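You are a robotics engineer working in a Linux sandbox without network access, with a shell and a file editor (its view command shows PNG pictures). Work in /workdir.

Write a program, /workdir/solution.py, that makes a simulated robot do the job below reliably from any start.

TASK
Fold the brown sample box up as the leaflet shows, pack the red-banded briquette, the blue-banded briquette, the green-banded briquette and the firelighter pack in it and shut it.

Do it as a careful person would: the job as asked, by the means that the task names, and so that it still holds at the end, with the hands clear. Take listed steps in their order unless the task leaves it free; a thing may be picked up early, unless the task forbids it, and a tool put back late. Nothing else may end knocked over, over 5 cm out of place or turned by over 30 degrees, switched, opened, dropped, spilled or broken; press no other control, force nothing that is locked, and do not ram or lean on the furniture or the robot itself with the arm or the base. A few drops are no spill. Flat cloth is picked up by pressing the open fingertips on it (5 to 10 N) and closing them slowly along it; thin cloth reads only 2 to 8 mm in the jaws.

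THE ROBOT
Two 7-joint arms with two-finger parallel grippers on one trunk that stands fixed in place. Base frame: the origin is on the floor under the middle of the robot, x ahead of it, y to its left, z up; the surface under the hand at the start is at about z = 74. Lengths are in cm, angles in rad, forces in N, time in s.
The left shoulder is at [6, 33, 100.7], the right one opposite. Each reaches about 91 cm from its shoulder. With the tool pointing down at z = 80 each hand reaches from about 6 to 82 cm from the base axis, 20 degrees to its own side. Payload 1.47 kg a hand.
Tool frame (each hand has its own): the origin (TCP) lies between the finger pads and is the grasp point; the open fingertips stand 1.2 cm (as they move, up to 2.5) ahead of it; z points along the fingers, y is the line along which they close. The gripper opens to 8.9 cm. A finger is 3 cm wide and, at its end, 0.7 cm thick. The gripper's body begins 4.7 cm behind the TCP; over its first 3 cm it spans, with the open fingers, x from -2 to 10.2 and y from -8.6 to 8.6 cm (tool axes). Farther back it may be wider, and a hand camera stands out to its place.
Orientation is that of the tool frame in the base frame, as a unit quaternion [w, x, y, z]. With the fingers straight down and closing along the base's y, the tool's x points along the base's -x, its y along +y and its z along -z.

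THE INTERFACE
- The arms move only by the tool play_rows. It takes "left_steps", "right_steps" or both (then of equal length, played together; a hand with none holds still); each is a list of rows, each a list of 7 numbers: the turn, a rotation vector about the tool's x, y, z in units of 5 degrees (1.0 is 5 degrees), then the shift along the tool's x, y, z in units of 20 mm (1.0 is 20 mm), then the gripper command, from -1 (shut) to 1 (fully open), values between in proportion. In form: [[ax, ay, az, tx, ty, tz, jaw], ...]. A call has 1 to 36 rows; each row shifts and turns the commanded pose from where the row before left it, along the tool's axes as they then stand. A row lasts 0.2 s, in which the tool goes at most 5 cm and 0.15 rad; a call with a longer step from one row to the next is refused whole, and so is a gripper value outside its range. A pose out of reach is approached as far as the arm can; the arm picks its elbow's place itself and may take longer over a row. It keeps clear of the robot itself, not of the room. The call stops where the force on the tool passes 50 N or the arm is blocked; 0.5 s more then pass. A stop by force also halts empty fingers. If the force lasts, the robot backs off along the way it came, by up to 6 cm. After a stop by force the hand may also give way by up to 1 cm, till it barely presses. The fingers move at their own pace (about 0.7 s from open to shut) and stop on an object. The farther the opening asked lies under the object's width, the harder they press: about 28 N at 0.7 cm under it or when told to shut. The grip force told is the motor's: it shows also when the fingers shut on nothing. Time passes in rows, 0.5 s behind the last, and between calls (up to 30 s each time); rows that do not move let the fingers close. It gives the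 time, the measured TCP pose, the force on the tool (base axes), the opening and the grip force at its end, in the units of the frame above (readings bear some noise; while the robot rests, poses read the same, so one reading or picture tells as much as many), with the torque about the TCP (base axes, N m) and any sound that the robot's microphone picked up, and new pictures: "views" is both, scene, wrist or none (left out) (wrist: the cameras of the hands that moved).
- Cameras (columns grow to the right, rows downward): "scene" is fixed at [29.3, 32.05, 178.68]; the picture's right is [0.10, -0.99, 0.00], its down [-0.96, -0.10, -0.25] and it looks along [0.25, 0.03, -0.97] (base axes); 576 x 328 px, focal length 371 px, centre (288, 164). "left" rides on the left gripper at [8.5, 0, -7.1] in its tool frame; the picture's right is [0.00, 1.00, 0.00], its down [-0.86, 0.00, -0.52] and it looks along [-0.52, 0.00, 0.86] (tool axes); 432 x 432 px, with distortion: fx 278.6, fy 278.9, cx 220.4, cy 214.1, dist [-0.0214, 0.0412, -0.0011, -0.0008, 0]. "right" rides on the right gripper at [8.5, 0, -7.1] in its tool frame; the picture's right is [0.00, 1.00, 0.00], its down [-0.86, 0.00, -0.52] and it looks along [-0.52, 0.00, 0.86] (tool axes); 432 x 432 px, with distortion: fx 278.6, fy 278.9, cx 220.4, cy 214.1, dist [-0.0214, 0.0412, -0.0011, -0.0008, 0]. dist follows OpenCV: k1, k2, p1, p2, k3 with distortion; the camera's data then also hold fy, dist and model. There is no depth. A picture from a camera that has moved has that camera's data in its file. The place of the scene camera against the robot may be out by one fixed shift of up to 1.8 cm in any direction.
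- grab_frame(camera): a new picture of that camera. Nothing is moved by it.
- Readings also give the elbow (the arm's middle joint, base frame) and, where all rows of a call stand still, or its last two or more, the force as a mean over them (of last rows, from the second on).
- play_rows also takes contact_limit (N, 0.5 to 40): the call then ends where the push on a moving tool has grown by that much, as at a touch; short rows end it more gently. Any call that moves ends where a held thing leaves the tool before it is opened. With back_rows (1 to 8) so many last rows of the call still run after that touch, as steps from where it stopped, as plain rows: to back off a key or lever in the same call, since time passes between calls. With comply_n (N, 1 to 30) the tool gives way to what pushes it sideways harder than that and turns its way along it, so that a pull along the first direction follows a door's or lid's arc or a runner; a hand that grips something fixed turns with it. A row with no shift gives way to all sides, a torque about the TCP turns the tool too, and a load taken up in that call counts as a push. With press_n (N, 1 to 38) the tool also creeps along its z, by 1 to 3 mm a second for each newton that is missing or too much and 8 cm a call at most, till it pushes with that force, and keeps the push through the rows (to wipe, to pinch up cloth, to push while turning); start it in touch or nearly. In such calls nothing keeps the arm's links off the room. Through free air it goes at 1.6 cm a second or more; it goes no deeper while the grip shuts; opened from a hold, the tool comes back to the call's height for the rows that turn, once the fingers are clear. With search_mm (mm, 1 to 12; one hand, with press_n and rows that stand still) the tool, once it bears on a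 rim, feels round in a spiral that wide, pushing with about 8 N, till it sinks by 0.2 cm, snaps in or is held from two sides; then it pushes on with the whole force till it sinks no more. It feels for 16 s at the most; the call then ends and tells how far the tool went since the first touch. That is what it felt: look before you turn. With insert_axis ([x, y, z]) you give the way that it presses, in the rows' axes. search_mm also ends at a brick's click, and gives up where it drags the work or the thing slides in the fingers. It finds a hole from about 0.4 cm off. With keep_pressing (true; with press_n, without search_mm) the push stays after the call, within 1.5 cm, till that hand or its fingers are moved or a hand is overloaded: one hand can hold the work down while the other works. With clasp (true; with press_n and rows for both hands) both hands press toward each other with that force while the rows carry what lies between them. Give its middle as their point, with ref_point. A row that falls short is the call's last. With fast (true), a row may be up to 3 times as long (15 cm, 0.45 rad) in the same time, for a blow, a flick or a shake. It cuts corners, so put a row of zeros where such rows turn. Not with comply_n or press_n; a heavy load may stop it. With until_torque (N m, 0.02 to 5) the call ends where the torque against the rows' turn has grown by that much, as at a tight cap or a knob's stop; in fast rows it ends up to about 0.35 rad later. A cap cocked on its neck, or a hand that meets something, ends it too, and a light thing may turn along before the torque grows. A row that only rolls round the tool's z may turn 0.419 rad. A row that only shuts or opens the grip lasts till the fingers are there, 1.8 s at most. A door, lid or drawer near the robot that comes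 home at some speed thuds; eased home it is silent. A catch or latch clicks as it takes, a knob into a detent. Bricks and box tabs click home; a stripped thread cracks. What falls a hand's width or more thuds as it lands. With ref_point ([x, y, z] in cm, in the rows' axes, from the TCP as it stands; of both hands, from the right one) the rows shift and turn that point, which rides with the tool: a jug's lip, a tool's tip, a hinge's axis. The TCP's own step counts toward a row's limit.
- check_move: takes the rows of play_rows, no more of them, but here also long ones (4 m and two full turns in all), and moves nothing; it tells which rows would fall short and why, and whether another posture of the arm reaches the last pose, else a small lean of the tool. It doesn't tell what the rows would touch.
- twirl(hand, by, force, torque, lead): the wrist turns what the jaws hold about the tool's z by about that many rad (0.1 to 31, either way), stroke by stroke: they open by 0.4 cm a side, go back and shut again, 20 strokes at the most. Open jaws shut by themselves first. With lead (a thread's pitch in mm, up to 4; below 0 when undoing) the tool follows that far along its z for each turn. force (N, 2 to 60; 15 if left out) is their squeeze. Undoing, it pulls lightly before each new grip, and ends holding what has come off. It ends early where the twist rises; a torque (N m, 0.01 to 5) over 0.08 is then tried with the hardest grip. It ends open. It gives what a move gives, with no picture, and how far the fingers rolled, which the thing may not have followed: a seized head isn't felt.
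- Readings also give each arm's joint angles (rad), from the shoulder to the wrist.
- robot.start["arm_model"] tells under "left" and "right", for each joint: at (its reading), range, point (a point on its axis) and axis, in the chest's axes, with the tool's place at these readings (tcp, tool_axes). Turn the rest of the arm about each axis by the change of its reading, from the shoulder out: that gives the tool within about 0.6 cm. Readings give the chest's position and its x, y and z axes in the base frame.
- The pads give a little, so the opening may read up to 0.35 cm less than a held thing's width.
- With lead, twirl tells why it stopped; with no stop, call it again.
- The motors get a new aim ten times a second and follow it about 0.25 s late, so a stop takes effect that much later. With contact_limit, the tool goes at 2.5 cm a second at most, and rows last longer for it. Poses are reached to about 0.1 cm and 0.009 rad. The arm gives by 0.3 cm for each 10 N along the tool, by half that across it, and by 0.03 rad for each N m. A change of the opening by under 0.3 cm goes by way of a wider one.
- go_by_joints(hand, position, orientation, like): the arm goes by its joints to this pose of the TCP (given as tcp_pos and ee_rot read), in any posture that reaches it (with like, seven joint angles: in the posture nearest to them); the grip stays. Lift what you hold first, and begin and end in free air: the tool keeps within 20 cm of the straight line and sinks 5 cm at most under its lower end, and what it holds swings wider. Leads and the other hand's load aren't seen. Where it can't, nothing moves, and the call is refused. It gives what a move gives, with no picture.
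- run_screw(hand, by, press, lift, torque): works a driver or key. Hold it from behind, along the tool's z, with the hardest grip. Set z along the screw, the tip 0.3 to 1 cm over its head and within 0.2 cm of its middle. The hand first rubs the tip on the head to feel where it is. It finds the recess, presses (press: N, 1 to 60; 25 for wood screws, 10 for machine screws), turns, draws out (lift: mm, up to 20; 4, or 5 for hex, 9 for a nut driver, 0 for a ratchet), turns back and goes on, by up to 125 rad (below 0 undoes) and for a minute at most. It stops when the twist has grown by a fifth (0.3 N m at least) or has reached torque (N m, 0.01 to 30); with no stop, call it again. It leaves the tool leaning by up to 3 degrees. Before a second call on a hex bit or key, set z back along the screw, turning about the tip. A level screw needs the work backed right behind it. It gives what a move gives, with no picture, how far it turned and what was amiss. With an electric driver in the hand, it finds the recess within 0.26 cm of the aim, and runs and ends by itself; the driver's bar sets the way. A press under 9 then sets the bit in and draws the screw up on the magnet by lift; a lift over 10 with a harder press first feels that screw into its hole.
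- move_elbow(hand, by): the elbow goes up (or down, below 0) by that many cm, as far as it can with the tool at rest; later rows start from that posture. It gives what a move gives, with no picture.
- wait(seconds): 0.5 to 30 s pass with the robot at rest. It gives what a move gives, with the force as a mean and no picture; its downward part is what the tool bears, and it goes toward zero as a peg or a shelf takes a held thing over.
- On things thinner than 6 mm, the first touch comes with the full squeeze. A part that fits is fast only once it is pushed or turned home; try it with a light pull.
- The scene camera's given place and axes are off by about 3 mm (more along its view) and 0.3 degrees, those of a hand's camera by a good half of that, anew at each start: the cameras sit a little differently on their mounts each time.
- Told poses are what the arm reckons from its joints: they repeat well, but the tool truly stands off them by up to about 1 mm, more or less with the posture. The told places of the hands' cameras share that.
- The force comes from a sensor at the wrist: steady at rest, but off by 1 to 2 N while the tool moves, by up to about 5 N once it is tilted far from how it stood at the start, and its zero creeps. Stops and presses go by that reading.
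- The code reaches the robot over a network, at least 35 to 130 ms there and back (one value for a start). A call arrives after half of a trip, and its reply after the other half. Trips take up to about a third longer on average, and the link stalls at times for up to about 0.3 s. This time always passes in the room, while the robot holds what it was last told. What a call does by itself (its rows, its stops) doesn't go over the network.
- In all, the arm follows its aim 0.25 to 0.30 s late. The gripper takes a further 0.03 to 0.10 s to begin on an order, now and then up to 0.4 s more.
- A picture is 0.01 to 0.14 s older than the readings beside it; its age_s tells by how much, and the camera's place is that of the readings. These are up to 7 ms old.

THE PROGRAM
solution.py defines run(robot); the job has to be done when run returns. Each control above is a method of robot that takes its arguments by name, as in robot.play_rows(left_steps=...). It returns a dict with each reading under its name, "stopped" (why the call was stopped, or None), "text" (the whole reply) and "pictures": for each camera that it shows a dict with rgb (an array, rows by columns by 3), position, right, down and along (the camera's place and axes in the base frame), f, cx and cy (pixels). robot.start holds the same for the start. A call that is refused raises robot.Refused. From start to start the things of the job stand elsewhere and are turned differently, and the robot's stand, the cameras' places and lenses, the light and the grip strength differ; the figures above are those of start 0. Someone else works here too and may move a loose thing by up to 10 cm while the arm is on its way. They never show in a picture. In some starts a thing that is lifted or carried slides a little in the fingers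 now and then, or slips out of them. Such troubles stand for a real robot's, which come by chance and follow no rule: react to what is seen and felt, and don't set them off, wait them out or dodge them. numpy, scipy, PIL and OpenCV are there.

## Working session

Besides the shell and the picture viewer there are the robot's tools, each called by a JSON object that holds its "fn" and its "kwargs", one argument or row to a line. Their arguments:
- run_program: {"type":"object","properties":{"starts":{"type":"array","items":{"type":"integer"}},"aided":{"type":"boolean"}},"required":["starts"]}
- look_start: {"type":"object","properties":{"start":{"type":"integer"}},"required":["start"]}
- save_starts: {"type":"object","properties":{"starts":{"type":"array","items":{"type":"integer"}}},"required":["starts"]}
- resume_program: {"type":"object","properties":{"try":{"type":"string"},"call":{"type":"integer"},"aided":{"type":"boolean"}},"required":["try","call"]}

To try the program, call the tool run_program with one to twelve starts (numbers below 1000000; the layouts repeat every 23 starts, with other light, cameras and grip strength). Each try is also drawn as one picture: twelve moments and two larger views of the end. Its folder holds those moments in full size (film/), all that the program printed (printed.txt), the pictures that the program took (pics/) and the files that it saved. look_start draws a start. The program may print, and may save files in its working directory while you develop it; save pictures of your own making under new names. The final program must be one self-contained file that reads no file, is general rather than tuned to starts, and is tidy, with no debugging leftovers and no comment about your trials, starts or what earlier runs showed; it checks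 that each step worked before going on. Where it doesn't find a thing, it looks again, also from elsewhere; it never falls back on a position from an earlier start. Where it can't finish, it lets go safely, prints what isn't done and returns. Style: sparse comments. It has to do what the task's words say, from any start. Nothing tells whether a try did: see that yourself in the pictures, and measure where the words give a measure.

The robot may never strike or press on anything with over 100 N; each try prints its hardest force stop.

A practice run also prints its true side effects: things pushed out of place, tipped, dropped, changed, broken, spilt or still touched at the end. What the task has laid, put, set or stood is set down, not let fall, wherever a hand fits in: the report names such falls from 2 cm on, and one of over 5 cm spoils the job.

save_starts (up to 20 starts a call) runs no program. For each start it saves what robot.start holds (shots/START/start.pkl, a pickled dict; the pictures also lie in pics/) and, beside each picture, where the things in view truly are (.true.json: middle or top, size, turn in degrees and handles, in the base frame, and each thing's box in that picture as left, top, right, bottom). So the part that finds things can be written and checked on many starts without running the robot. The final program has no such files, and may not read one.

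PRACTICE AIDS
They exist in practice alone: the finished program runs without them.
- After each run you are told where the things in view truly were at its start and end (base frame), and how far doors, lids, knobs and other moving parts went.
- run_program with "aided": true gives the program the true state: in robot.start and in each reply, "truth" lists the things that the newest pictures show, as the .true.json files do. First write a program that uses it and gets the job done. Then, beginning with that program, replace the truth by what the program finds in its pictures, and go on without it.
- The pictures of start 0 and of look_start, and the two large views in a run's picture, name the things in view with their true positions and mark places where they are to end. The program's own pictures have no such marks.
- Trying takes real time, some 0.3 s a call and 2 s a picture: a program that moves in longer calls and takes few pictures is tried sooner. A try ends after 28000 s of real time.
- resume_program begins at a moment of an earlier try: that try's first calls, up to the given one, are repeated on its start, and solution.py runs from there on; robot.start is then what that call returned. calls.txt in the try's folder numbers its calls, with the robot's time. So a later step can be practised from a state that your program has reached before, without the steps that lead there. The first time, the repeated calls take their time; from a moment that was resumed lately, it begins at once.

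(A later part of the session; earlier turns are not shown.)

View /workdir/tmp/a.png

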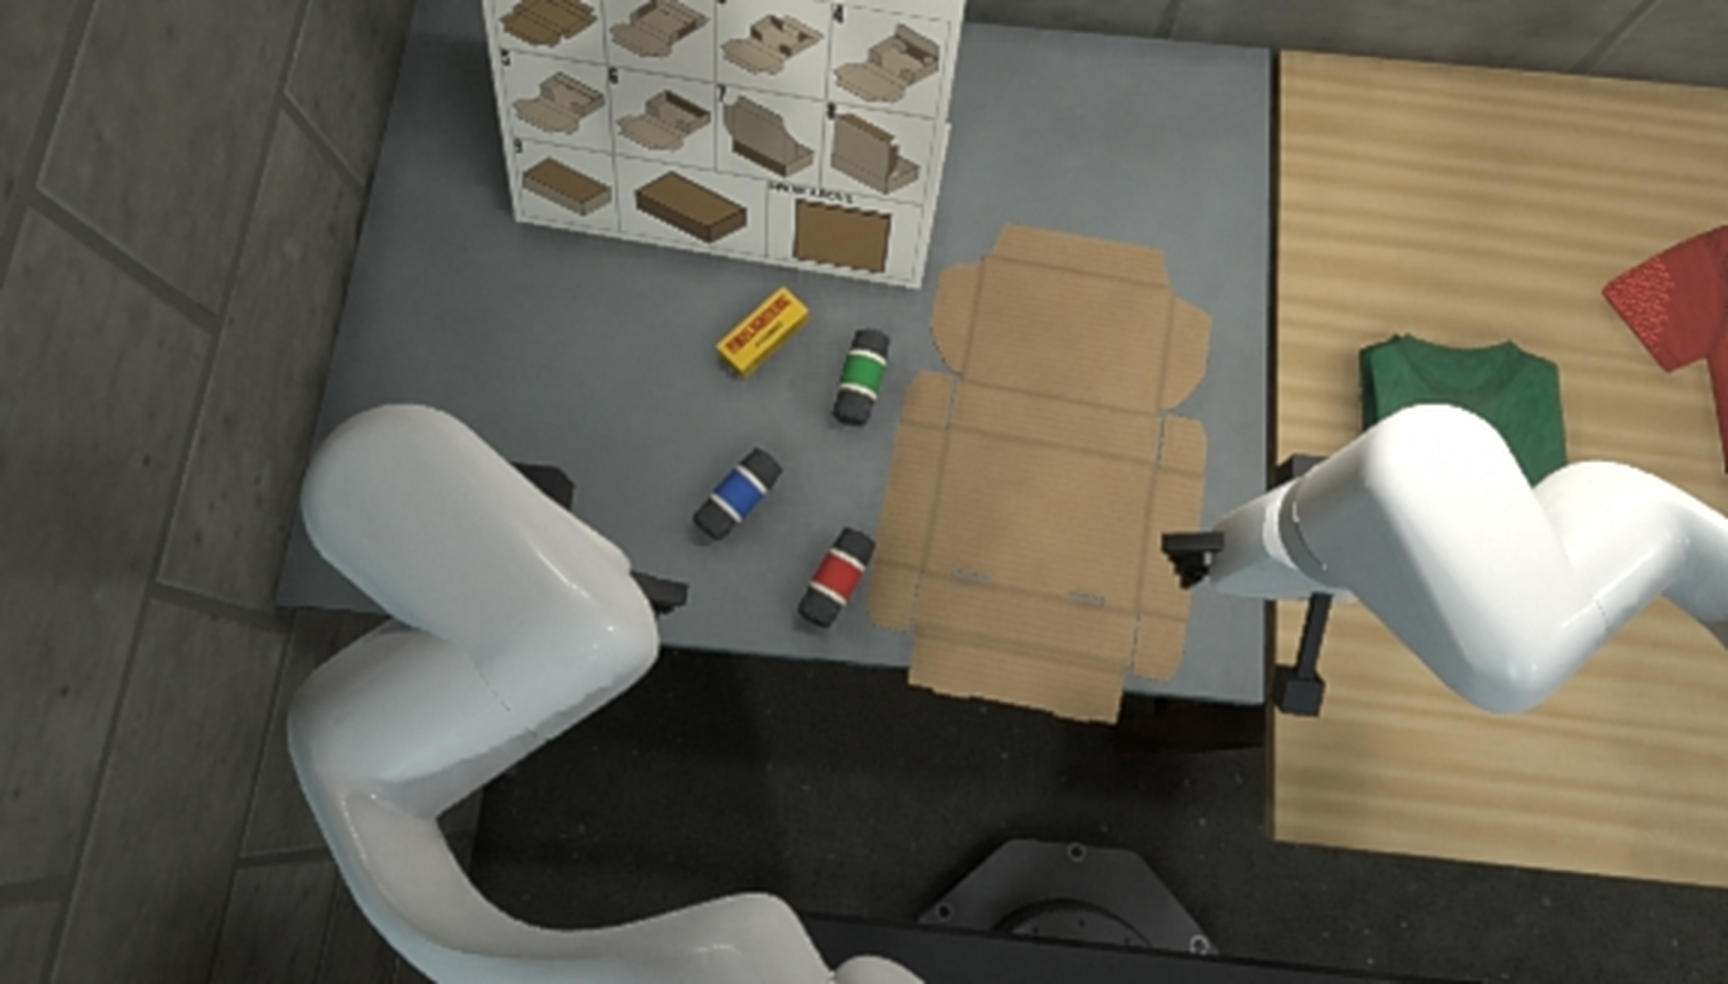

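View /workdir/tmp/b.png

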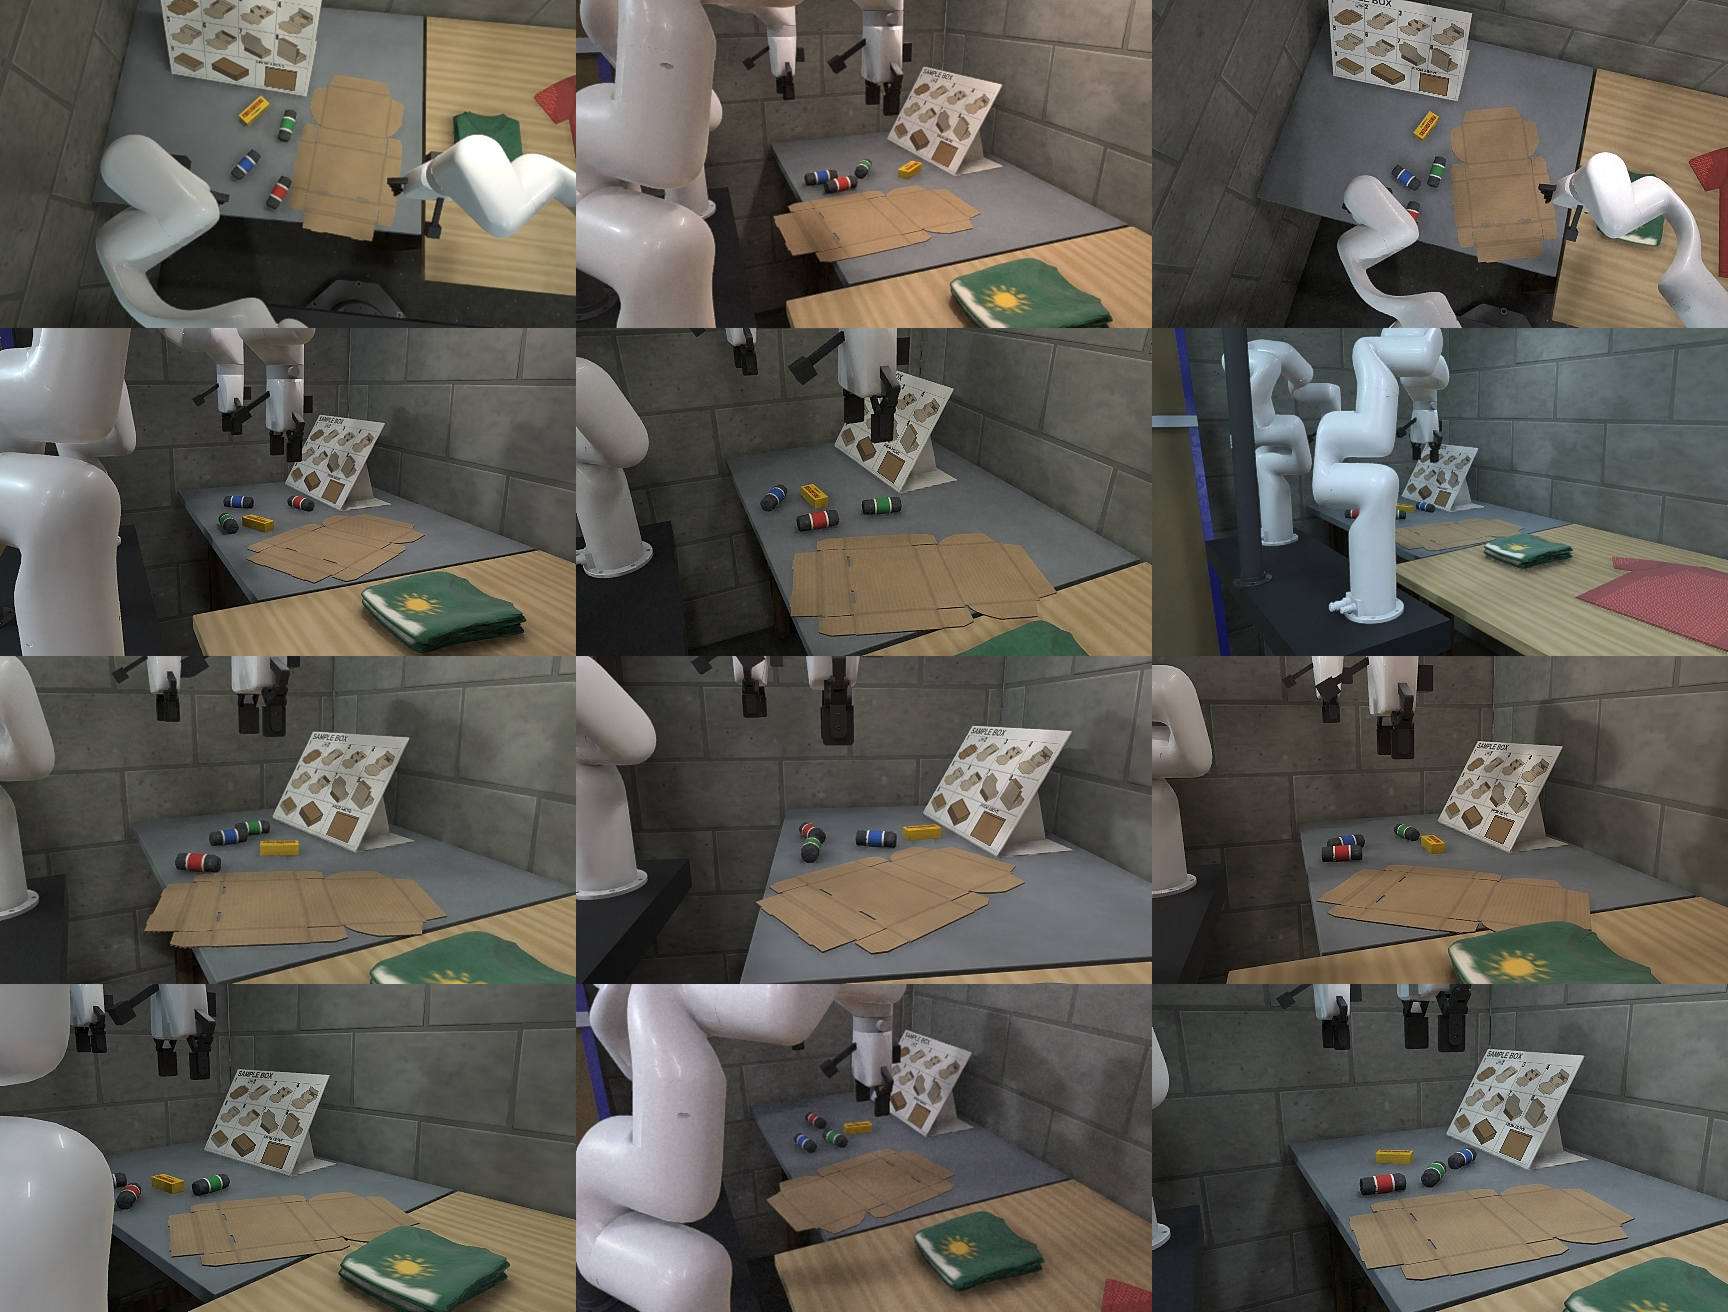

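View /workdir/tmp/c.png

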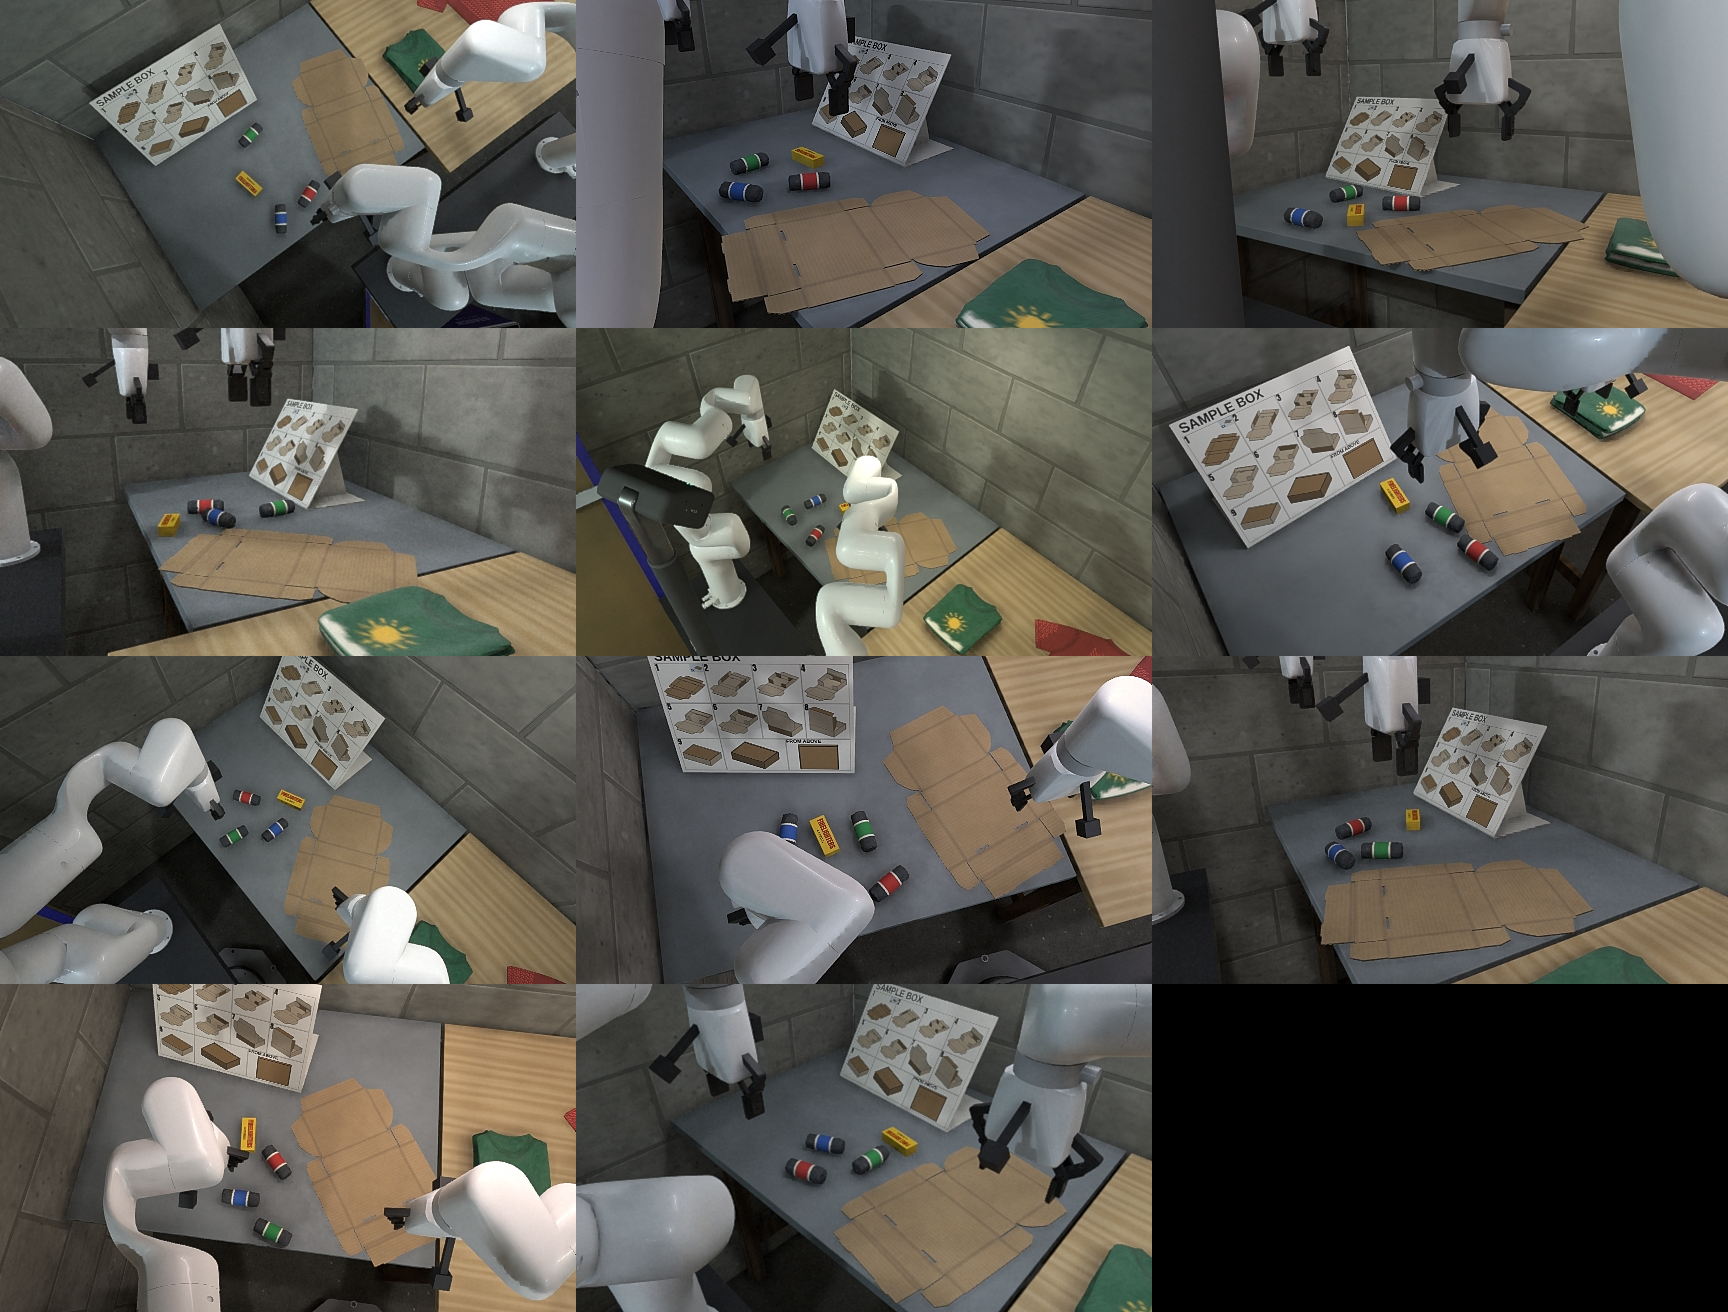

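```bash
cd /workdir; cat > tab.py <<'E'
import json,pickle,numpy as np
names=set()
for i in range(23):
    T={}
    for c in ['scene','left','right']:
        for t in json.load(open(f'shots/{i}/pics/000_{c}.true.json'))['things']:
            T[t['name']]=t; names.add(t['name'])
    s=pickle.load(open(f'shots/{i}/start.pkl','rb'))
    b=T['brown sample box']
    print(i,'box',b['centre'],b['size'],b['yaw'],'|',*[ (n[:3],T[n]['centre'][:2],T[n]['yaw'],T[n]['size']) for n in ['red-banded briquette','blue-banded briquette','green-banded briquette','firelighter pack'] if n in T])
    print('    L',s['left_tcp_pos'],s['left_ee_rot'],'R',s['right_tcp_pos'],s['right_ee_rot'],s['chest position'],s['chest axes'][0], s['pictures']['scene']['position'],s['pictures']['scene']['f'],s['pictures']['left']['f'])
print(names)
E
python3 tab.py; python3 -c "import numpy,scipy,cv2;print(numpy.__version__,scipy.__version__,cv2.__version__)"; python3 -c "import mujoco" ; python3 -c "import matplotlib"; which gcc g++ cc
```

```text
0 box [54.4, 17.7, 74.1] [20.3, 14.8, 0.3] -95.0 | ('red', [46.5, 36.4], -24.0, [9.5, 3.5, 3.5]) ('blu', [53.5, 46.6], -35.0, [9.5, 3.5, 3.5]) ('gre', [66.3, 36.1], -9.0, [9.5, 3.5, 3.5]) ('fir', [70.2, 46.2], -40.0, [9.0, 3.6, 2.6])
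    L [37.78, 51.84, 108.13] [0.0, 0.0, 1.0, 0.0] R [45.98, 5.05, 97.76] [0.0, -0.001, 1.0, 0.0] [-0.01, -0.01, 100.69] [1.0, 0.0004, 0.0] [ 29.3   32.05 178.68] 371.1 278.6
1 box [43.4, 14.3, 74.1] [20.3, 14.8, 0.3] -88.0 | ('red', [45.7, 33.5], -168.0, [9.5, 3.5, 3.5]) ('blu', [41.9, 40.3], 3.0, [9.5, 3.5, 3.5]) ('gre', [55.9, 43.3], -123.0, [9.5, 3.5, 3.5]) ('fir', [69.2, 38.3], -142.0, [9.0, 3.6, 2.6])
    L [34.12, 46.51, 99.92] [0.0, 0.0, 1.0, 0.0] R [46.0, 5.13, 104.41] [0.0, 0.0, 1.0, 0.0] [0.02, -0.0, 100.7] [1.0, 0.0, 0.0] [ 11.83 -77.24 125.14] 450.6 278.6
2 box [52.2, 15.7, 74.1] [20.3, 14.8, 0.3] -70.0 | ('red', [39.8, 41.2], -179.0, [9.5, 3.5, 3.5]) ('blu', [51.2, 45.8], -114.0, [9.5, 3.5, 3.5]) ('gre', [55.3, 37.3], -2.0, [9.5, 3.5, 3.5]) ('fir', [69.2, 44.4], 160.0, [9.0, 3.6, 2.6])
    L [33.31, 44.06, 103.47] [0.0, 0.001, 1.0, 0.0] R [49.21, 2.53, 101.56] [0.0, 0.001, 1.0, 0.0] [-0.0, 0.0, 100.7] [1.0, 0.0, 0.0] [ 20.23  26.08 209.79] 450.6 278.6
3 box [57.8, 9.8, 74.1] [20.3, 14.8, 0.3] -63.0 | ('red', [66.0, 44.3], -70.0, [9.5, 3.5, 3.5]) ('blu', [48.4, 53.2], -37.0, [9.5, 3.5, 3.5]) ('gre', [39.6, 32.9], 89.0, [9.5, 3.5, 3.5]) ('fir', [47.4, 31.0], 115.0, [9.0, 3.6, 2.6])
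    L [44.87, 45.7, 99.69] [-0.001, 0.0, 1.0, 0.0] R [45.77, 6.7, 98.09] [-0.001, 0.001, 1.0, -0.001] [0.01, -0.01, 100.7] [1.0, 0.0, 0.0] [ 10.36 -81.03 112.92] 450.6 278.6
4 box [53.1, 6.2, 74.1] [20.3, 14.8, 0.3] -108.0 | ('red', [47.2, 29.8], -3.0, [9.5, 3.5, 3.5]) ('blu', [40.9, 45.5], 52.0, [9.5, 3.5, 3.5]) ('gre', [63.8, 30.6], -13.0, [9.5, 3.5, 3.5]) ('fir', [50.7, 43.2], 96.0, [9.0, 3.6, 2.6])
    L [37.77, 47.83, 108.16] [0.0, 0.0, 1.0, 0.0] R [46.27, 0.27, 107.03] [0.0, -0.001, 1.0, 0.0] [-0.01, -0.01, 100.7] [1.0, 0.0004, 0.0] [ 19.83 -58.25 127.09] 450.6 278.6
5 box [53.7, 6.8, 74.1] [20.3, 14.8, 0.3] -96.0 | ('red', [41.2, 46.7], 137.0, [9.5, 3.5, 3.5]) ('blu', [70.8, 41.6], -82.0, [9.5, 3.5, 3.5]) ('gre', [52.3, 36.7], 144.0, [9.5, 3.5, 3.5]) ('fir', [62.9, 47.1], -75.0, [9.0, 3.6, 2.6])
    L [33.83, 50.92, 97.61] [0.001, 0.0, 1.0, 0.0] R [45.95, 5.49, 101.35] [0.0, 0.0, 1.0, 0.0] [0.0, 0.0, 100.68] [1.0, 0.0, 0.0] [ -36.99 -113.74  116.54] 450.6 278.6
6 box [47.6, 15.9, 74.1] [20.3, 14.8, 0.3] -111.0 | ('red', [41.8, 37.1], 142.0, [9.5, 3.5, 3.5]) ('blu', [53.6, 53.5], 2.0, [9.5, 3.5, 3.5]) ('gre', [62.2, 59.4], 178.0, [9.5, 3.5, 3.5]) ('fir', [62.1, 40.7], -23.0, [9.0, 3.6, 2.6])
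    L [39.83, 50.21, 105.86] [0.0, -0.001, 1.0, 0.0] R [45.46, 8.72, 104.45] [0.001, -0.001, 1.0, -0.001] [-0.0, 0.0, 100.69] [1.0, 0.0004, 0.0] [ 20.62 -52.95 107.41] 450.6 278.6
7 box [53.3, 24.1, 74.1] [20.3, 14.8, 0.3] -57.0 | ('red', [42.2, 57.7], 113.0, [9.5, 3.5, 3.5]) ('blu', [57.1, 50.9], 162.0, [9.5, 3.5, 3.5]) ('gre', [42.1, 45.2], -94.0, [9.5, 3.5, 3.5]) ('fir', [69.5, 56.7], 10.0, [9.0, 3.6, 2.6])
    L [32.39, 42.75, 104.51] [0.0, 0.0, 1.0, 0.0] R [45.8, 6.61, 101.99] [0.0, 0.0, 1.0, 0.0] [0.01, 0.0, 100.69] [1.0, 0.0, 0.0] [ 43.97 -43.13 104.63] 423.1 278.6
8 box [54.7, 13.3, 74.1] [20.3, 14.8, 0.3] -125.0 | ('red', [42.4, 40.1], 172.0, [9.5, 3.5, 3.5]) ('blu', [44.6, 49.5], 17.0, [9.5, 3.5, 3.5]) ('gre', [62.6, 56.6], 106.0, [9.5, 3.5, 3.5]) ('fir', [66.0, 43.2], -90.0, [9.0, 3.6, 2.6])
    L [42.33, 50.96, 107.5] [0.002, -0.001, 1.0, 0.0] R [46.33, 0.52, 102.28] [0.0, 0.001, 1.0, 0.0] [-0.01, -0.01, 100.68] [1.0, 0.0004, 0.0] [ 30.1  -65.58 106.61] 450.6 278.6
9 box [55.3, 6.0, 74.1] [20.3, 14.8, 0.3] -117.0 | ('red', [41.4, 36.1], 53.0, [9.5, 3.5, 3.5]) ('blu', [41.5, 49.7], 172.0, [9.5, 3.5, 3.5]) ('gre', [59.5, 30.5], 5.0, [9.5, 3.5, 3.5]) ('fir', [52.8, 39.7], 95.0, [9.0, 3.6, 2.6])
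    L [41.51, 51.01, 108.23] [0.0, 0.0, 1.0, 0.0] R [38.87, 4.84, 104.99] [0.0, 0.0, 1.0, 0.0] [-0.01, -0.0, 100.69] [1.0, 0.0004, 0.0] [  1.57 -59.83 110.1 ] 450.6 278.6
10 box [56.3, 20.0, 74.1] [20.3, 14.8, 0.3] 102.0 | ('red', [51.5, 64.4], 103.0, [9.5, 3.5, 3.5]) ('blu', [42.8, 47.6], 103.0, [9.5, 3.5, 3.5]) ('gre', [52.4, 47.2], -72.0, [9.5, 3.5, 3.5]) ('fir', [62.8, 53.4], 173.0, [9.0, 3.6, 2.6])
    L [39.61, 41.93, 108.28] [0.001, 0.0, 1.0, 0.0] R [46.03, 4.75, 102.16] [0.0, 0.0, 1.0, 0.0] [-0.01, -0.0, 100.7] [1.0, 0.0, 0.0] [  8.89 -75.71 134.59] 450.6 278.6
11 box [57.0, 15.0, 74.1] [20.3, 14.8, 0.3] -98.0 | ('red', [50.7, 36.8], 174.0, [9.5, 3.5, 3.5]) ('blu', [74.7, 46.0], 32.0, [9.5, 3.5, 3.5]) ('gre', [63.1, 38.2], -131.0, [9.5, 3.5, 3.5]) ('fir', [60.7, 56.4], -33.0, [9.0, 3.6, 2.6])
    L [45.23, 46.9, 104.32] [0.0, 0.0, 1.0, 0.0] R [46.19, 2.3, 105.75] [0.0, -0.001, 1.0, 0.0] [0.01, -0.01, 100.71] [1.0, 0.0, 0.0] [ 22.73 -48.49 107.84] 450.6 278.6
12 box [53.9, 18.0, 74.1] [20.3, 14.8, 0.3] -105.0 | ('red', [44.2, 44.1], -69.0, [9.5, 3.5, 3.5]) ('blu', [43.0, 56.5], 147.0, [9.5, 3.5, 3.5]) ('gre', [72.3, 48.5], 103.0, [9.5, 3.5, 3.5]) ('fir', [58.6, 58.5], 13.0, [9.0, 3.6, 2.6])
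    L [37.03, 43.29, 108.08] [-0.001, 0.0, 1.0, -0.001] R [45.56, 8.12, 104.12] [0.0, 0.0, 1.0, 0.0] [-0.01, -0.01, 100.72] [1.0, 0.0, 0.0] [ 38.3   56.67 184.87] 324.1 278.6
13 box [46.7, 10.0, 74.1] [20.3, 14.8, 0.3] -107.0 | ('red', [56.3, 31.4], -27.0, [9.5, 3.5, 3.5]) ('blu', [41.8, 36.3], -54.0, [9.5, 3.5, 3.5]) ('gre', [49.8, 49.1], -176.0, [9.5, 3.5, 3.5]) ('fir', [63.6, 44.3], 97.0, [9.0, 3.6, 2.6])
    L [38.17, 51.46, 106.27] [0.001, -0.002, 1.0, -0.001] R [45.61, 7.87, 102.54] [0.0, 0.0, 1.0, 0.0] [0.0, -0.01, 100.68] [1.0, 0.0, 0.0] [  9.44 -50.26 122.75] 450.6 278.6
14 box [55.6, 18.1, 74.1] [20.3, 14.8, 0.3] -127.0 | ('red', [66.0, 37.3], -63.0, [9.5, 3.5, 3.5]) ('blu', [45.7, 50.2], 88.0, [9.5, 3.5, 3.5]) ('gre', [67.5, 56.3], 169.0, [9.5, 3.5, 3.5]) ('fir', [54.3, 42.1], -142.0, [9.0, 3.6, 2.6])
    L [37.62, 41.46, 108.15] [0.0, 0.0, 1.0, 0.0] R [45.76, 6.98, 97.5] [0.0, 0.0, 1.0, 0.0] [-0.0, 0.01, 100.71] [1.0, 0.0, 0.0] [-24.16 -25.02 107.12] 450.6 278.6
15 box [52.7, 9.5, 74.1] [20.3, 14.8, 0.3] -128.0 | ('red', [50.6, 42.8], 160.0, [9.5, 3.5, 3.5]) ('blu', [50.9, 32.8], 115.0, [9.5, 3.5, 3.5]) ('gre', [67.0, 33.6], 6.0, [9.5, 3.5, 3.5]) ('fir', [39.3, 34.1], 69.0, [9.0, 3.6, 2.6])
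    L [34.92, 42.11, 100.13] [-0.001, 0.0, 1.0, 0.0] R [46.22, -1.74, 107.11] [0.0, 0.0, 1.0, 0.0] [-0.01, -0.01, 100.7] [1.0, 0.0, 0.0] [ 20.88 -68.07 112.34] 450.6 278.6
16 box [57.8, 14.1, 74.1] [20.3, 14.8, 0.3] -115.0 | ('red', [44.0, 33.4], 22.0, [9.5, 3.5, 3.5]) ('blu', [55.0, 48.6], -6.0, [9.5, 3.5, 3.5]) ('gre', [42.3, 48.9], -102.0, [9.5, 3.5, 3.5]) ('fir', [64.5, 36.8], -16.0, [9.0, 3.6, 2.6])
    L [38.02, 54.66, 108.17] [0.0, 0.0, 1.0, 0.0] R [45.97, 5.47, 101.55] [0.0, 0.0, 1.0, 0.0] [0.01, -0.01, 100.71] [1.0, 0.0, 0.0] [-15.97 -65.23 209.41] 450.6 278.6
17 box [52.0, 18.3, 74.1] [20.3, 14.8, 0.3] -107.0 | ('red', [41.3, 37.4], 11.0, [9.5, 3.5, 3.5]) ('blu', [48.3, 51.9], -177.0, [9.5, 3.5, 3.5]) ('gre', [53.2, 37.5], 18.0, [9.5, 3.5, 3.5]) ('fir', [65.7, 43.3], 174.0, [9.0, 3.6, 2.6])
    L [42.91, 45.87, 108.16] [0.0, -0.001, 1.0, 0.0] R [45.81, 6.6, 100.04] [0.0, -0.001, 1.0, 0.0] [0.01, 0.0, 100.7] [1.0, 0.0004, 0.0] [  3.4   74.85 159.08] 450.6 278.6
18 box [58.1, 6.5, 74.1] [20.3, 14.8, 0.3] -56.0 | ('red', [54.5, 48.5], -57.0, [9.5, 3.5, 3.5]) ('blu', [54.4, 33.1], -180.0, [9.5, 3.5, 3.5]) ('gre', [42.8, 40.2], -9.0, [9.5, 3.5, 3.5]) ('fir', [65.6, 37.9], -67.0, [9.0, 3.6, 2.6])
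    L [41.34, 42.44, 101.85] [0.0, 0.0, 1.0, 0.0] R [49.68, -2.62, 98.51] [0.001, -0.001, 1.0, 0.0] [0.01, 0.0, 100.69] [1.0, 0.0004, 0.0] [ 35.65   4.15 175.  ] 312.5 278.6
19 box [53.4, 6.2, 74.1] [20.3, 14.8, 0.3] -75.0 | ('red', [42.9, 32.7], 115.0, [9.5, 3.5, 3.5]) ('blu', [59.9, 52.1], 162.0, [9.5, 3.5, 3.5]) ('gre', [56.1, 35.0], 4.0, [9.5, 3.5, 3.5]) ('fir', [57.4, 44.1], -169.0, [9.0, 3.6, 2.6])
    L [36.83, 50.52, 105.02] [-0.002, 0.0, 1.0, 0.001] R [45.98, 5.36, 102.22] [0.0, 0.0, 1.0, 0.0] [0.01, 0.0, 100.7] [1.0, 0.0004, 0.0] [ 24.69  43.13 174.39] 450.6 278.6
20 box [51.4, 11.1, 74.1] [20.3, 14.8, 0.3] -108.0 | ('red', [50.7, 49.1], 19.0, [9.5, 3.5, 3.5]) ('blu', [43.0, 35.4], -83.0, [9.5, 3.5, 3.5]) ('gre', [52.1, 33.1], -28.0, [9.5, 3.5, 3.5]) ('fir', [66.9, 48.4], -114.0, [9.0, 3.6, 2.6])
    L [41.05, 47.68, 108.13] [0.0, 0.0, 1.0, 0.0] R [45.66, 7.64, 102.82] [0.0, 0.0, 1.0, -0.001] [-0.01, 0.01, 100.69] [1.0, 0.0, 0.0] [ 19.16 -55.92 119.78] 450.6 278.6
21 box [52.7, 6.5, 74.1] [20.3, 14.8, 0.3] -59.0 | ('red', [55.1, 32.8], 43.0, [9.5, 3.5, 3.5]) ('blu', [44.8, 40.4], -90.0, [9.5, 3.5, 3.5]) ('gre', [37.4, 31.2], 71.0, [9.5, 3.5, 3.5]) ('fir', [61.7, 41.2], -174.0, [9.0, 3.6, 2.6])
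    L [46.42, 44.17, 102.89] [0.0, 0.0, 1.0, 0.0] R [39.0, 3.61, 106.69] [0.0, 0.0, 1.0, 0.0] [0.0, -0.0, 100.7] [1.0, 0.0, 0.0] [ 26.07  26.46 181.  ] 420.1 278.6
22 box [52.7, 20.4, 74.1] [20.3, 14.8, 0.3] -100.0 | ('red', [44.3, 49.5], -73.0, [9.5, 3.5, 3.5]) ('blu', [54.1, 54.0], -64.0, [9.5, 3.5, 3.5]) ('gre', [57.1, 41.8], -2.0, [9.5, 3.5, 3.5]) ('fir', [67.5, 42.1], 82.0, [9.0, 3.6, 2.6])
    L [28.13, 43.5, 103.91] [0.0, 0.0, 1.0, 0.001] R [46.09, 4.4, 100.29] [0.0, 0.0, 1.0, 0.0] [-0.02, 0.0, 100.68] [1.0, 0.0, 0.0] [ -0.43 -11.78 139.73] 438.7 278.6
{'red-banded briquette', 'brown sample box inside', 'brown sample box inner wall', 'brown sample box left front ear', 'brown sample box right back ear', 'brown sample box lid flap', 'folded green t-shirt', 'blue-banded briquette', 'brown sample box left back ear', 'brown sample box wall top', 'brown sample box left lid wing', 'brown sample box lid', 'green-banded briquette', 'brown sample box left side', 'brown sample box right lid wing', 'brown sample box right front ear', 'firelighter pack', 'brown sample box back wall', 'brown sample box front wall', 'brown sample box right side', 'brown sample box'}
2.3.5 1.16.1 4.12.0Traceback (most recent call last):
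  File "<string>", line 1, in <module>
    import matplotlib
ModuleNotFoundError: No module named 'matplotlib'
which: no gcc in (/usr/local/sbin:/usr/local/bin:/usr/sbin:/usr/bin:/sbin:/bin)
which: no g++ in (/usr/local/sbin:/usr/local/bin:/usr/sbin:/usr/bin:/sbin:/bin)
which: no cc in (/usr/local/sbin:/usr/local/bin:/usr/sbin:/usr/bin:/sbin:/bin)
```

```bash
cd /workdir; cat > tab2.py <<'E'
import json,pickle,numpy as np
acc={}
for i in range(23):
    T={}
    for c in ['scene','left','right']:
        for t in json.load(open(f'shots/{i}/pics/000_{c}.true.json'))['things']:
            T[t['name']]=t
    b=T['brown sample box']; a=np.radians(b['yaw']); u=np.array([np.cos(a),np.sin(a),0]); v=np.array([-u[1],u[0],0]); R=np.array([u,v,[0,0,1]])
    c=np.array(b['centre']); c[2]=74
    for n,t in T.items():
        if n.startswith('brown'):
            for k in ['centre','pivot','top']:
                if k in t: acc.setdefault((n,k),[]).append(R@(np.array(t[k])-c))
            if 'axis' in t: acc.setdefault((n,'axis'),[]).append(R@np.array(t['axis']))
            if 'handles' in t: acc.setdefault((n,'handle'),[]).append(R@(np.array(t['handles'][0])-c))
            if 'shut_open' in t: acc.setdefault((n,'so'),[]).append(t['shut_open']+[t['now']])
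    if 'folded green t-shirt' in T: print(i,T['folded green t-shirt'])
for k in sorted(acc): print(k,np.round(np.mean(acc[k],0),2),np.round(np.std(acc[k],0),2),len(acc[k]))
E
python3 tab2.py
```

```text
2 {'name': 'folded green t-shirt', 'centre': [60.7, -22.0, 77.1], 'size': [18.9, 22.9, 2.1], 'yaw': -89.0, 'tilt': 0, 'foot_top_z': [75.8, 78.3], 'box': [-2, 128, 118, 276]}
7 {'name': 'folded green t-shirt', 'centre': [60.7, -17.0, 77.1], 'size': [18.9, 22.9, 2.1], 'yaw': -89.0, 'tilt': 0, 'foot_top_z': [75.8, 78.3], 'box': [-2, 155, 127, 290]}
8 {'name': 'folded green t-shirt', 'centre': [60.7, -22.0, 77.1], 'size': [18.9, 22.9, 2.1], 'yaw': -89.0, 'tilt': 0, 'foot_top_z': [75.8, 78.3], 'box': [-2, 151, 135, 287]}
10 {'name': 'folded green t-shirt', 'centre': [61.0, -16.6, 75.0], 'size': [18.9, 22.9, 2.1], 'yaw': -91.0, 'tilt': 0, 'foot_top_z': [73.8, 76.2], 'box': [-2, 153, 144, 278]}
11 {'name': 'folded green t-shirt', 'centre': [65.7, -22.0, 77.1], 'size': [18.9, 22.9, 2.1], 'yaw': -89.0, 'tilt': 0, 'foot_top_z': [75.8, 78.3], 'box': [-2, 180, 135, 294]}
18 {'name': 'folded green t-shirt', 'centre': [60.7, -27.0, 77.1], 'size': [18.9, 22.9, 2.1], 'yaw': -89.0, 'tilt': 0, 'foot_top_z': [75.8, 78.3], 'box': [-2, 130, 110, 289]}
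22 {'name': 'folded green t-shirt', 'centre': [60.7, -17.0, 77.1], 'size': [18.9, 22.9, 2.1], 'yaw': -89.0, 'tilt': 0, 'foot_top_z': [75.8, 78.3], 'box': [-2, 162, 140, 298]}
('brown sample box', 'centre') [0.  0.  0.1] [0. 0. 0.] 23
('brown sample box back wall', 'axis') [1. 0. 0.] [0.   0.01 0.  ] 22
('brown sample box back wall', 'centre') [-0.    9.89  0.1 ] [0.06 0.04 0.  ] 22
('brown sample box back wall', 'pivot') [-0.01  7.41  0.1 ] [0.05 0.04 0.  ] 22
('brown sample box back wall', 'so') [90.  0.  0.] [0. 0. 0.] 22
('brown sample box front wall', 'axis') [-1. -0.  0.] [0.   0.01 0.  ] 22
('brown sample box front wall', 'centre') [ 0.02 -9.88  0.1 ] [0.05 0.04 0.  ] 22
('brown sample box front wall', 'pivot') [ 0.01 -7.41  0.1 ] [0.05 0.04 0.  ] 22
('brown sample box front wall', 'so') [90.  0.  0.] [0. 0. 0.] 22
('brown sample box inner wall', 'axis') [-1. -0.  0.] [0.   0.01 0.  ] 21
('brown sample box inner wall', 'centre') [  0.04 -15.42   0.1 ] [0.08 0.04 0.  ] 21
('brown sample box inner wall', 'handle') [ 1.000e-02 -1.704e+01  1.000e-01] [0.08 0.03 0.  ] 21
('brown sample box inner wall', 'pivot') [  0.02 -12.99   0.1 ] [0.08 0.04 0.  ] 21
('brown sample box inner wall', 'so') [90.  0.  0.] [0. 0. 0.] 21
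('brown sample box inside', 'top') [0.   0.17 0.3 ] [0.05 0.05 0.  ] 23
('brown sample box left back ear', 'axis') [1. 0. 0.] [0. 0. 0.] 9
('brown sample box left back ear', 'centre') [-12.59   9.79   0.1 ] [0.06 0.06 0.  ] 9
('brown sample box left back ear', 'handle') [-11.62  11.89   0.1 ] [0.05 0.06 0.  ] 9
('brown sample box left back ear', 'pivot') [-12.67   7.03   0.1 ] [0.04 0.06 0.  ] 9
('brown sample box left back ear', 'so') [90.  0.  0.] [0. 0. 0.] 9
('brown sample box left front ear', 'axis') [-1. -0.  0.] [0.   0.01 0.  ] 20
('brown sample box left front ear', 'centre') [-12.57 -10.03   0.1 ] [0.05 0.06 0.  ] 20
('brown sample box left front ear', 'handle') [-11.58 -12.28   0.1 ] [0.06 0.07 0.  ] 20
('brown sample box left front ear', 'pivot') [-12.66  -7.09   0.1 ] [0.05 0.06 0.  ] 20
('brown sample box left front ear', 'so') [90.  0.  0.] [0. 0. 0.] 20
('brown sample box left lid wing', 'axis') [-0.  1.  0.] [0. 0. 0.] 2
('brown sample box left lid wing', 'centre') [-11.54  19.52   0.1 ] [0.05 0.02 0.  ] 2
('brown sample box left lid wing', 'handle') [-13.01  20.65   0.1 ] [0.02 0.   0.  ] 2
('brown sample box left lid wing', 'pivot') [-9.69 19.24  0.1 ] [0.02 0.   0.  ] 2
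('brown sample box left lid wing', 'so') [90.  0.  0.] [0. 0. 0.] 2
('brown sample box left side', 'axis') [-0.  1.  0.] [0.01 0.   0.  ] 19
('brown sample box left side', 'centre') [-12.61  -0.03   0.1 ] [0.04 0.06 0.  ] 19
('brown sample box left side', 'pivot') [-10.15  -0.03   0.1 ] [0.04 0.06 0.  ] 19
('brown sample box left side', 'so') [90.  0.  0.] [0. 0. 0.] 19
('brown sample box lid', 'axis') [ 1. -0.  0.] [0. 0. 0.] 7
('brown sample box lid', 'centre') [-0.02 19.23  0.1 ] [0.09 0.04 0.  ] 7
('brown sample box lid', 'pivot') [-0.04 12.32  0.1 ] [0.05 0.03 0.  ] 7
('brown sample box lid', 'so') [90.  0.  0.] [0. 0. 0.] 7
('brown sample box lid flap', 'axis') [1. 0. 0.] [0. 0. 0.] 1
('brown sample box lid flap', 'centre') [-0.05 28.13  0.1 ] [0. 0. 0.] 1
('brown sample box lid flap', 'handle') [2.000e-02 2.944e+01 1.000e-01] [0. 0. 0.] 1
('brown sample box lid flap', 'pivot') [-0.06 26.18  0.1 ] [0. 0. 0.] 1
('brown sample box lid flap', 'so') [90.  0.  0.] [0. 0. 0.] 1
('brown sample box right back ear', 'axis') [1. 0. 0.] [0.   0.01 0.  ] 22
('brown sample box right back ear', 'centre') [12.6   9.84  0.1 ] [0.07 0.06 0.  ] 22
('brown sample box right back ear', 'handle') [12.16 11.94  0.1 ] [0.06 0.07 0.  ] 22
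('brown sample box right back ear', 'pivot') [12.67  7.09  0.1 ] [0.05 0.07 0.  ] 22
('brown sample box right back ear', 'so') [90.  0.  0.] [0. 0. 0.] 22
('brown sample box right front ear', 'axis') [-1. -0.  0.] [0.   0.01 0.  ] 22
('brown sample box right front ear', 'centre') [12.62 -9.98  0.1 ] [0.05 0.06 0.  ] 22
('brown sample box right front ear', 'handle') [ 12.19 -12.25   0.1 ] [0.06 0.06 0.  ] 22
('brown sample box right front ear', 'pivot') [12.68 -7.06  0.1 ] [0.05 0.07 0.  ] 22
('brown sample box right front ear', 'so') [90.  0.  0.] [0. 0. 0.] 22
('brown sample box right lid wing', 'axis') [-0. -1.  0.] [0.01 0.   0.  ] 11
('brown sample box right lid wing', 'centre') [11.53 19.55  0.1 ] [0.1  0.06 0.  ] 11
('brown sample box right lid wing', 'handle') [12.98 20.68  0.1 ] [0.1  0.05 0.  ] 11
('brown sample box right lid wing', 'pivot') [ 9.67 19.25  0.1 ] [0.09 0.06 0.  ] 11
('brown sample box right lid wing', 'so') [90.  0.  0.] [0. 0. 0.] 11
('brown sample box right side', 'axis') [ 0. -1.  0.] [0.01 0.   0.  ] 22
('brown sample box right side', 'centre') [1.261e+01 1.000e-02 1.000e-01] [0.03 0.07 0.  ] 22
('brown sample box right side', 'pivot') [1.015e+01 1.000e-02 1.000e-01] [0.04 0.06 0.  ] 22
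('brown sample box right side', 'so') [90.  0.  0.] [0. 0. 0.] 22
('brown sample box wall top', 'axis') [-1. -0.  0.] [0.   0.01 0.  ] 22
('brown sample box wall top', 'centre') [  0.02 -12.67   0.1 ] [0.07 0.05 0.  ] 22
('brown sample box wall top', 'pivot') [  0.02 -12.32   0.1 ] [0.07 0.04 0.  ] 22
('brown sample box wall top', 'so') [90.  0.  0.] [0. 0. 0.] 22
```

```bash
cd /workdir; mkdir -p dev; cat > dev/xlib.py <<'E'
import numpy as np, cv2, json, pickle
from scipy.spatial.transform import Rotation as Rot, Slerp
np.set_printoptions(precision=2, suppress=True, linewidth=200)
def q2R(q): return Rot.from_quat([q[1],q[2],q[3],q[0]]).as_matrix()
def R2q(R):
    q=Rot.from_matrix(R).as_quat(); return [float(q[3]),float(q[0]),float(q[1]),float(q[2])]
def unit(v): v=np.array(v,float); return v/np.linalg.norm(v)
def rot(ax,deg): return Rot.from_rotvec(unit(ax)*np.radians(deg)).as_matrix()
def frame(z,x):
    z=unit(z); x=np.array(x,float); x=unit(x-z*(x@z)); return np.column_stack([x,np.cross(z,x),z])
DOWN=np.diag([-1.,1,-1])
class X:
    def __init__(s,robot):
        s.r=robot; s.last=robot.start; s.n=0
        s.jaw={h:float(np.clip(s.last[h+'_grip_width']/8.9*2-1,-1,1)) for h in ('left','right')}
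        for h in s.jaw:
            if s.jaw[h]<-0.95: s.jaw[h]=-1.
    def pose(s,h): return np.array(s.last[h+'_tcp_pos'],float), q2R(s.last[h+'_ee_rot'])
    def rows(s,h,way,jaw=None,step=2.0,ang=0.1,n=None):
        p,R=s.pose(h); out=[]; j=s.jaw[h] if jaw is None else jaw
        for w in way:
            P,Q=np.array(w[0],float),w[1] if w[1] is not None else R
            if len(w)>2: j=w[2]
            rv=Rot.from_matrix(R.T@Q).as_rotvec()
            k=n or max(1,int(np.ceil(max(np.linalg.norm(P-p)/step,np.linalg.norm(rv)/ang))))
            d=(P-p)/k; dR=Rot.from_rotvec(rv/k).as_matrix()
            for i in range(k):
                out.append([*(np.degrees(rv/k)/5),*(R.T@d/2),j]); R=R@dR
            p=P
        s.jaw[h]=j
        return [[float(a) for a in r] for r in out]
    def play(s,L=None,R=None,views='none',**kw):
        n=max(len(L or []),len(R or []))
        if L: L=L+[[0,0,0,0,0,0,L[-1][6]]]*(n-len(L))
        if R: R=R+[[0,0,0,0,0,0,R[-1][6]]]*(n-len(R))
        for i in range(0,n,36):
            a={}
            if L: a['left_steps']=L[i:i+36]
            if R: a['right_steps']=R[i:i+36]
            if views!='none' and i+36>=n: a['views']=views
            s.last=s.r.play_rows(**a,**kw)
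            if s.last['stopped']: print('STOP',s.last['stopped']); break
        return s.last
    def move(s,h,*way,jaw=None,step=2.0,ang=0.1,n=None,**kw):
        r=s.rows(h,way,jaw,step,ang,n)
        return s.play(**{h[0].upper():r},**kw)
    def joints(s,h,p,R,like=None):
        kw={'like':like} if like is not None else {}
        s.last=s.r.go_by_joints(hand=h,position=[float(a) for a in p],orientation=R2q(R),**kw); return s.last
    def show(s,tag=''):
        l=s.last
        print(tag,'t',l['clock'],*[f"| {h[0]} p{np.array(l[h+'_tcp_pos'])} f{np.array(l[h+'_ft_force'])} w{l[h+'_grip_width']}" for h in ('left','right')])
    def grab(s,c):
        r=s.r.grab_frame(camera=c); s.g=r; return r['pictures'][c]
E
cat > dev/e1.py <<'E'
def run(robot):
    x=X(robot)
    print(robot.start.keys()); print(robot.start.get('truth'))
    # leaflet
    R=rot([0,1,0],-25)@DOWN
    x.move('left',([52,50,106],R),step=4,views='wrist'); x.show(); print(x.last['text']); print(x.last.keys())
    for y,z,xx in [(57,102,68),(42,102,68),(57,92,64),(42,92,64)]:
        x.move('left',([xx,y,z],R),step=4,views='wrist'); x.show()
    x.move('left',([45,50,104],DOWN),step=4)
    x.move('right',([56,17,104],DOWN),step=4,views='wrist'); x.show()
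    x.move('right',([44,18,88],DOWN),step=4,views='wrist'); x.show()
    x.move('right',([66,17,90],DOWN),step=4,views='both'); x.show()
    print(x.last['truth'])
E
cat dev/xlib.py dev/e1.py > solution.py
```

```text
(no output)
```

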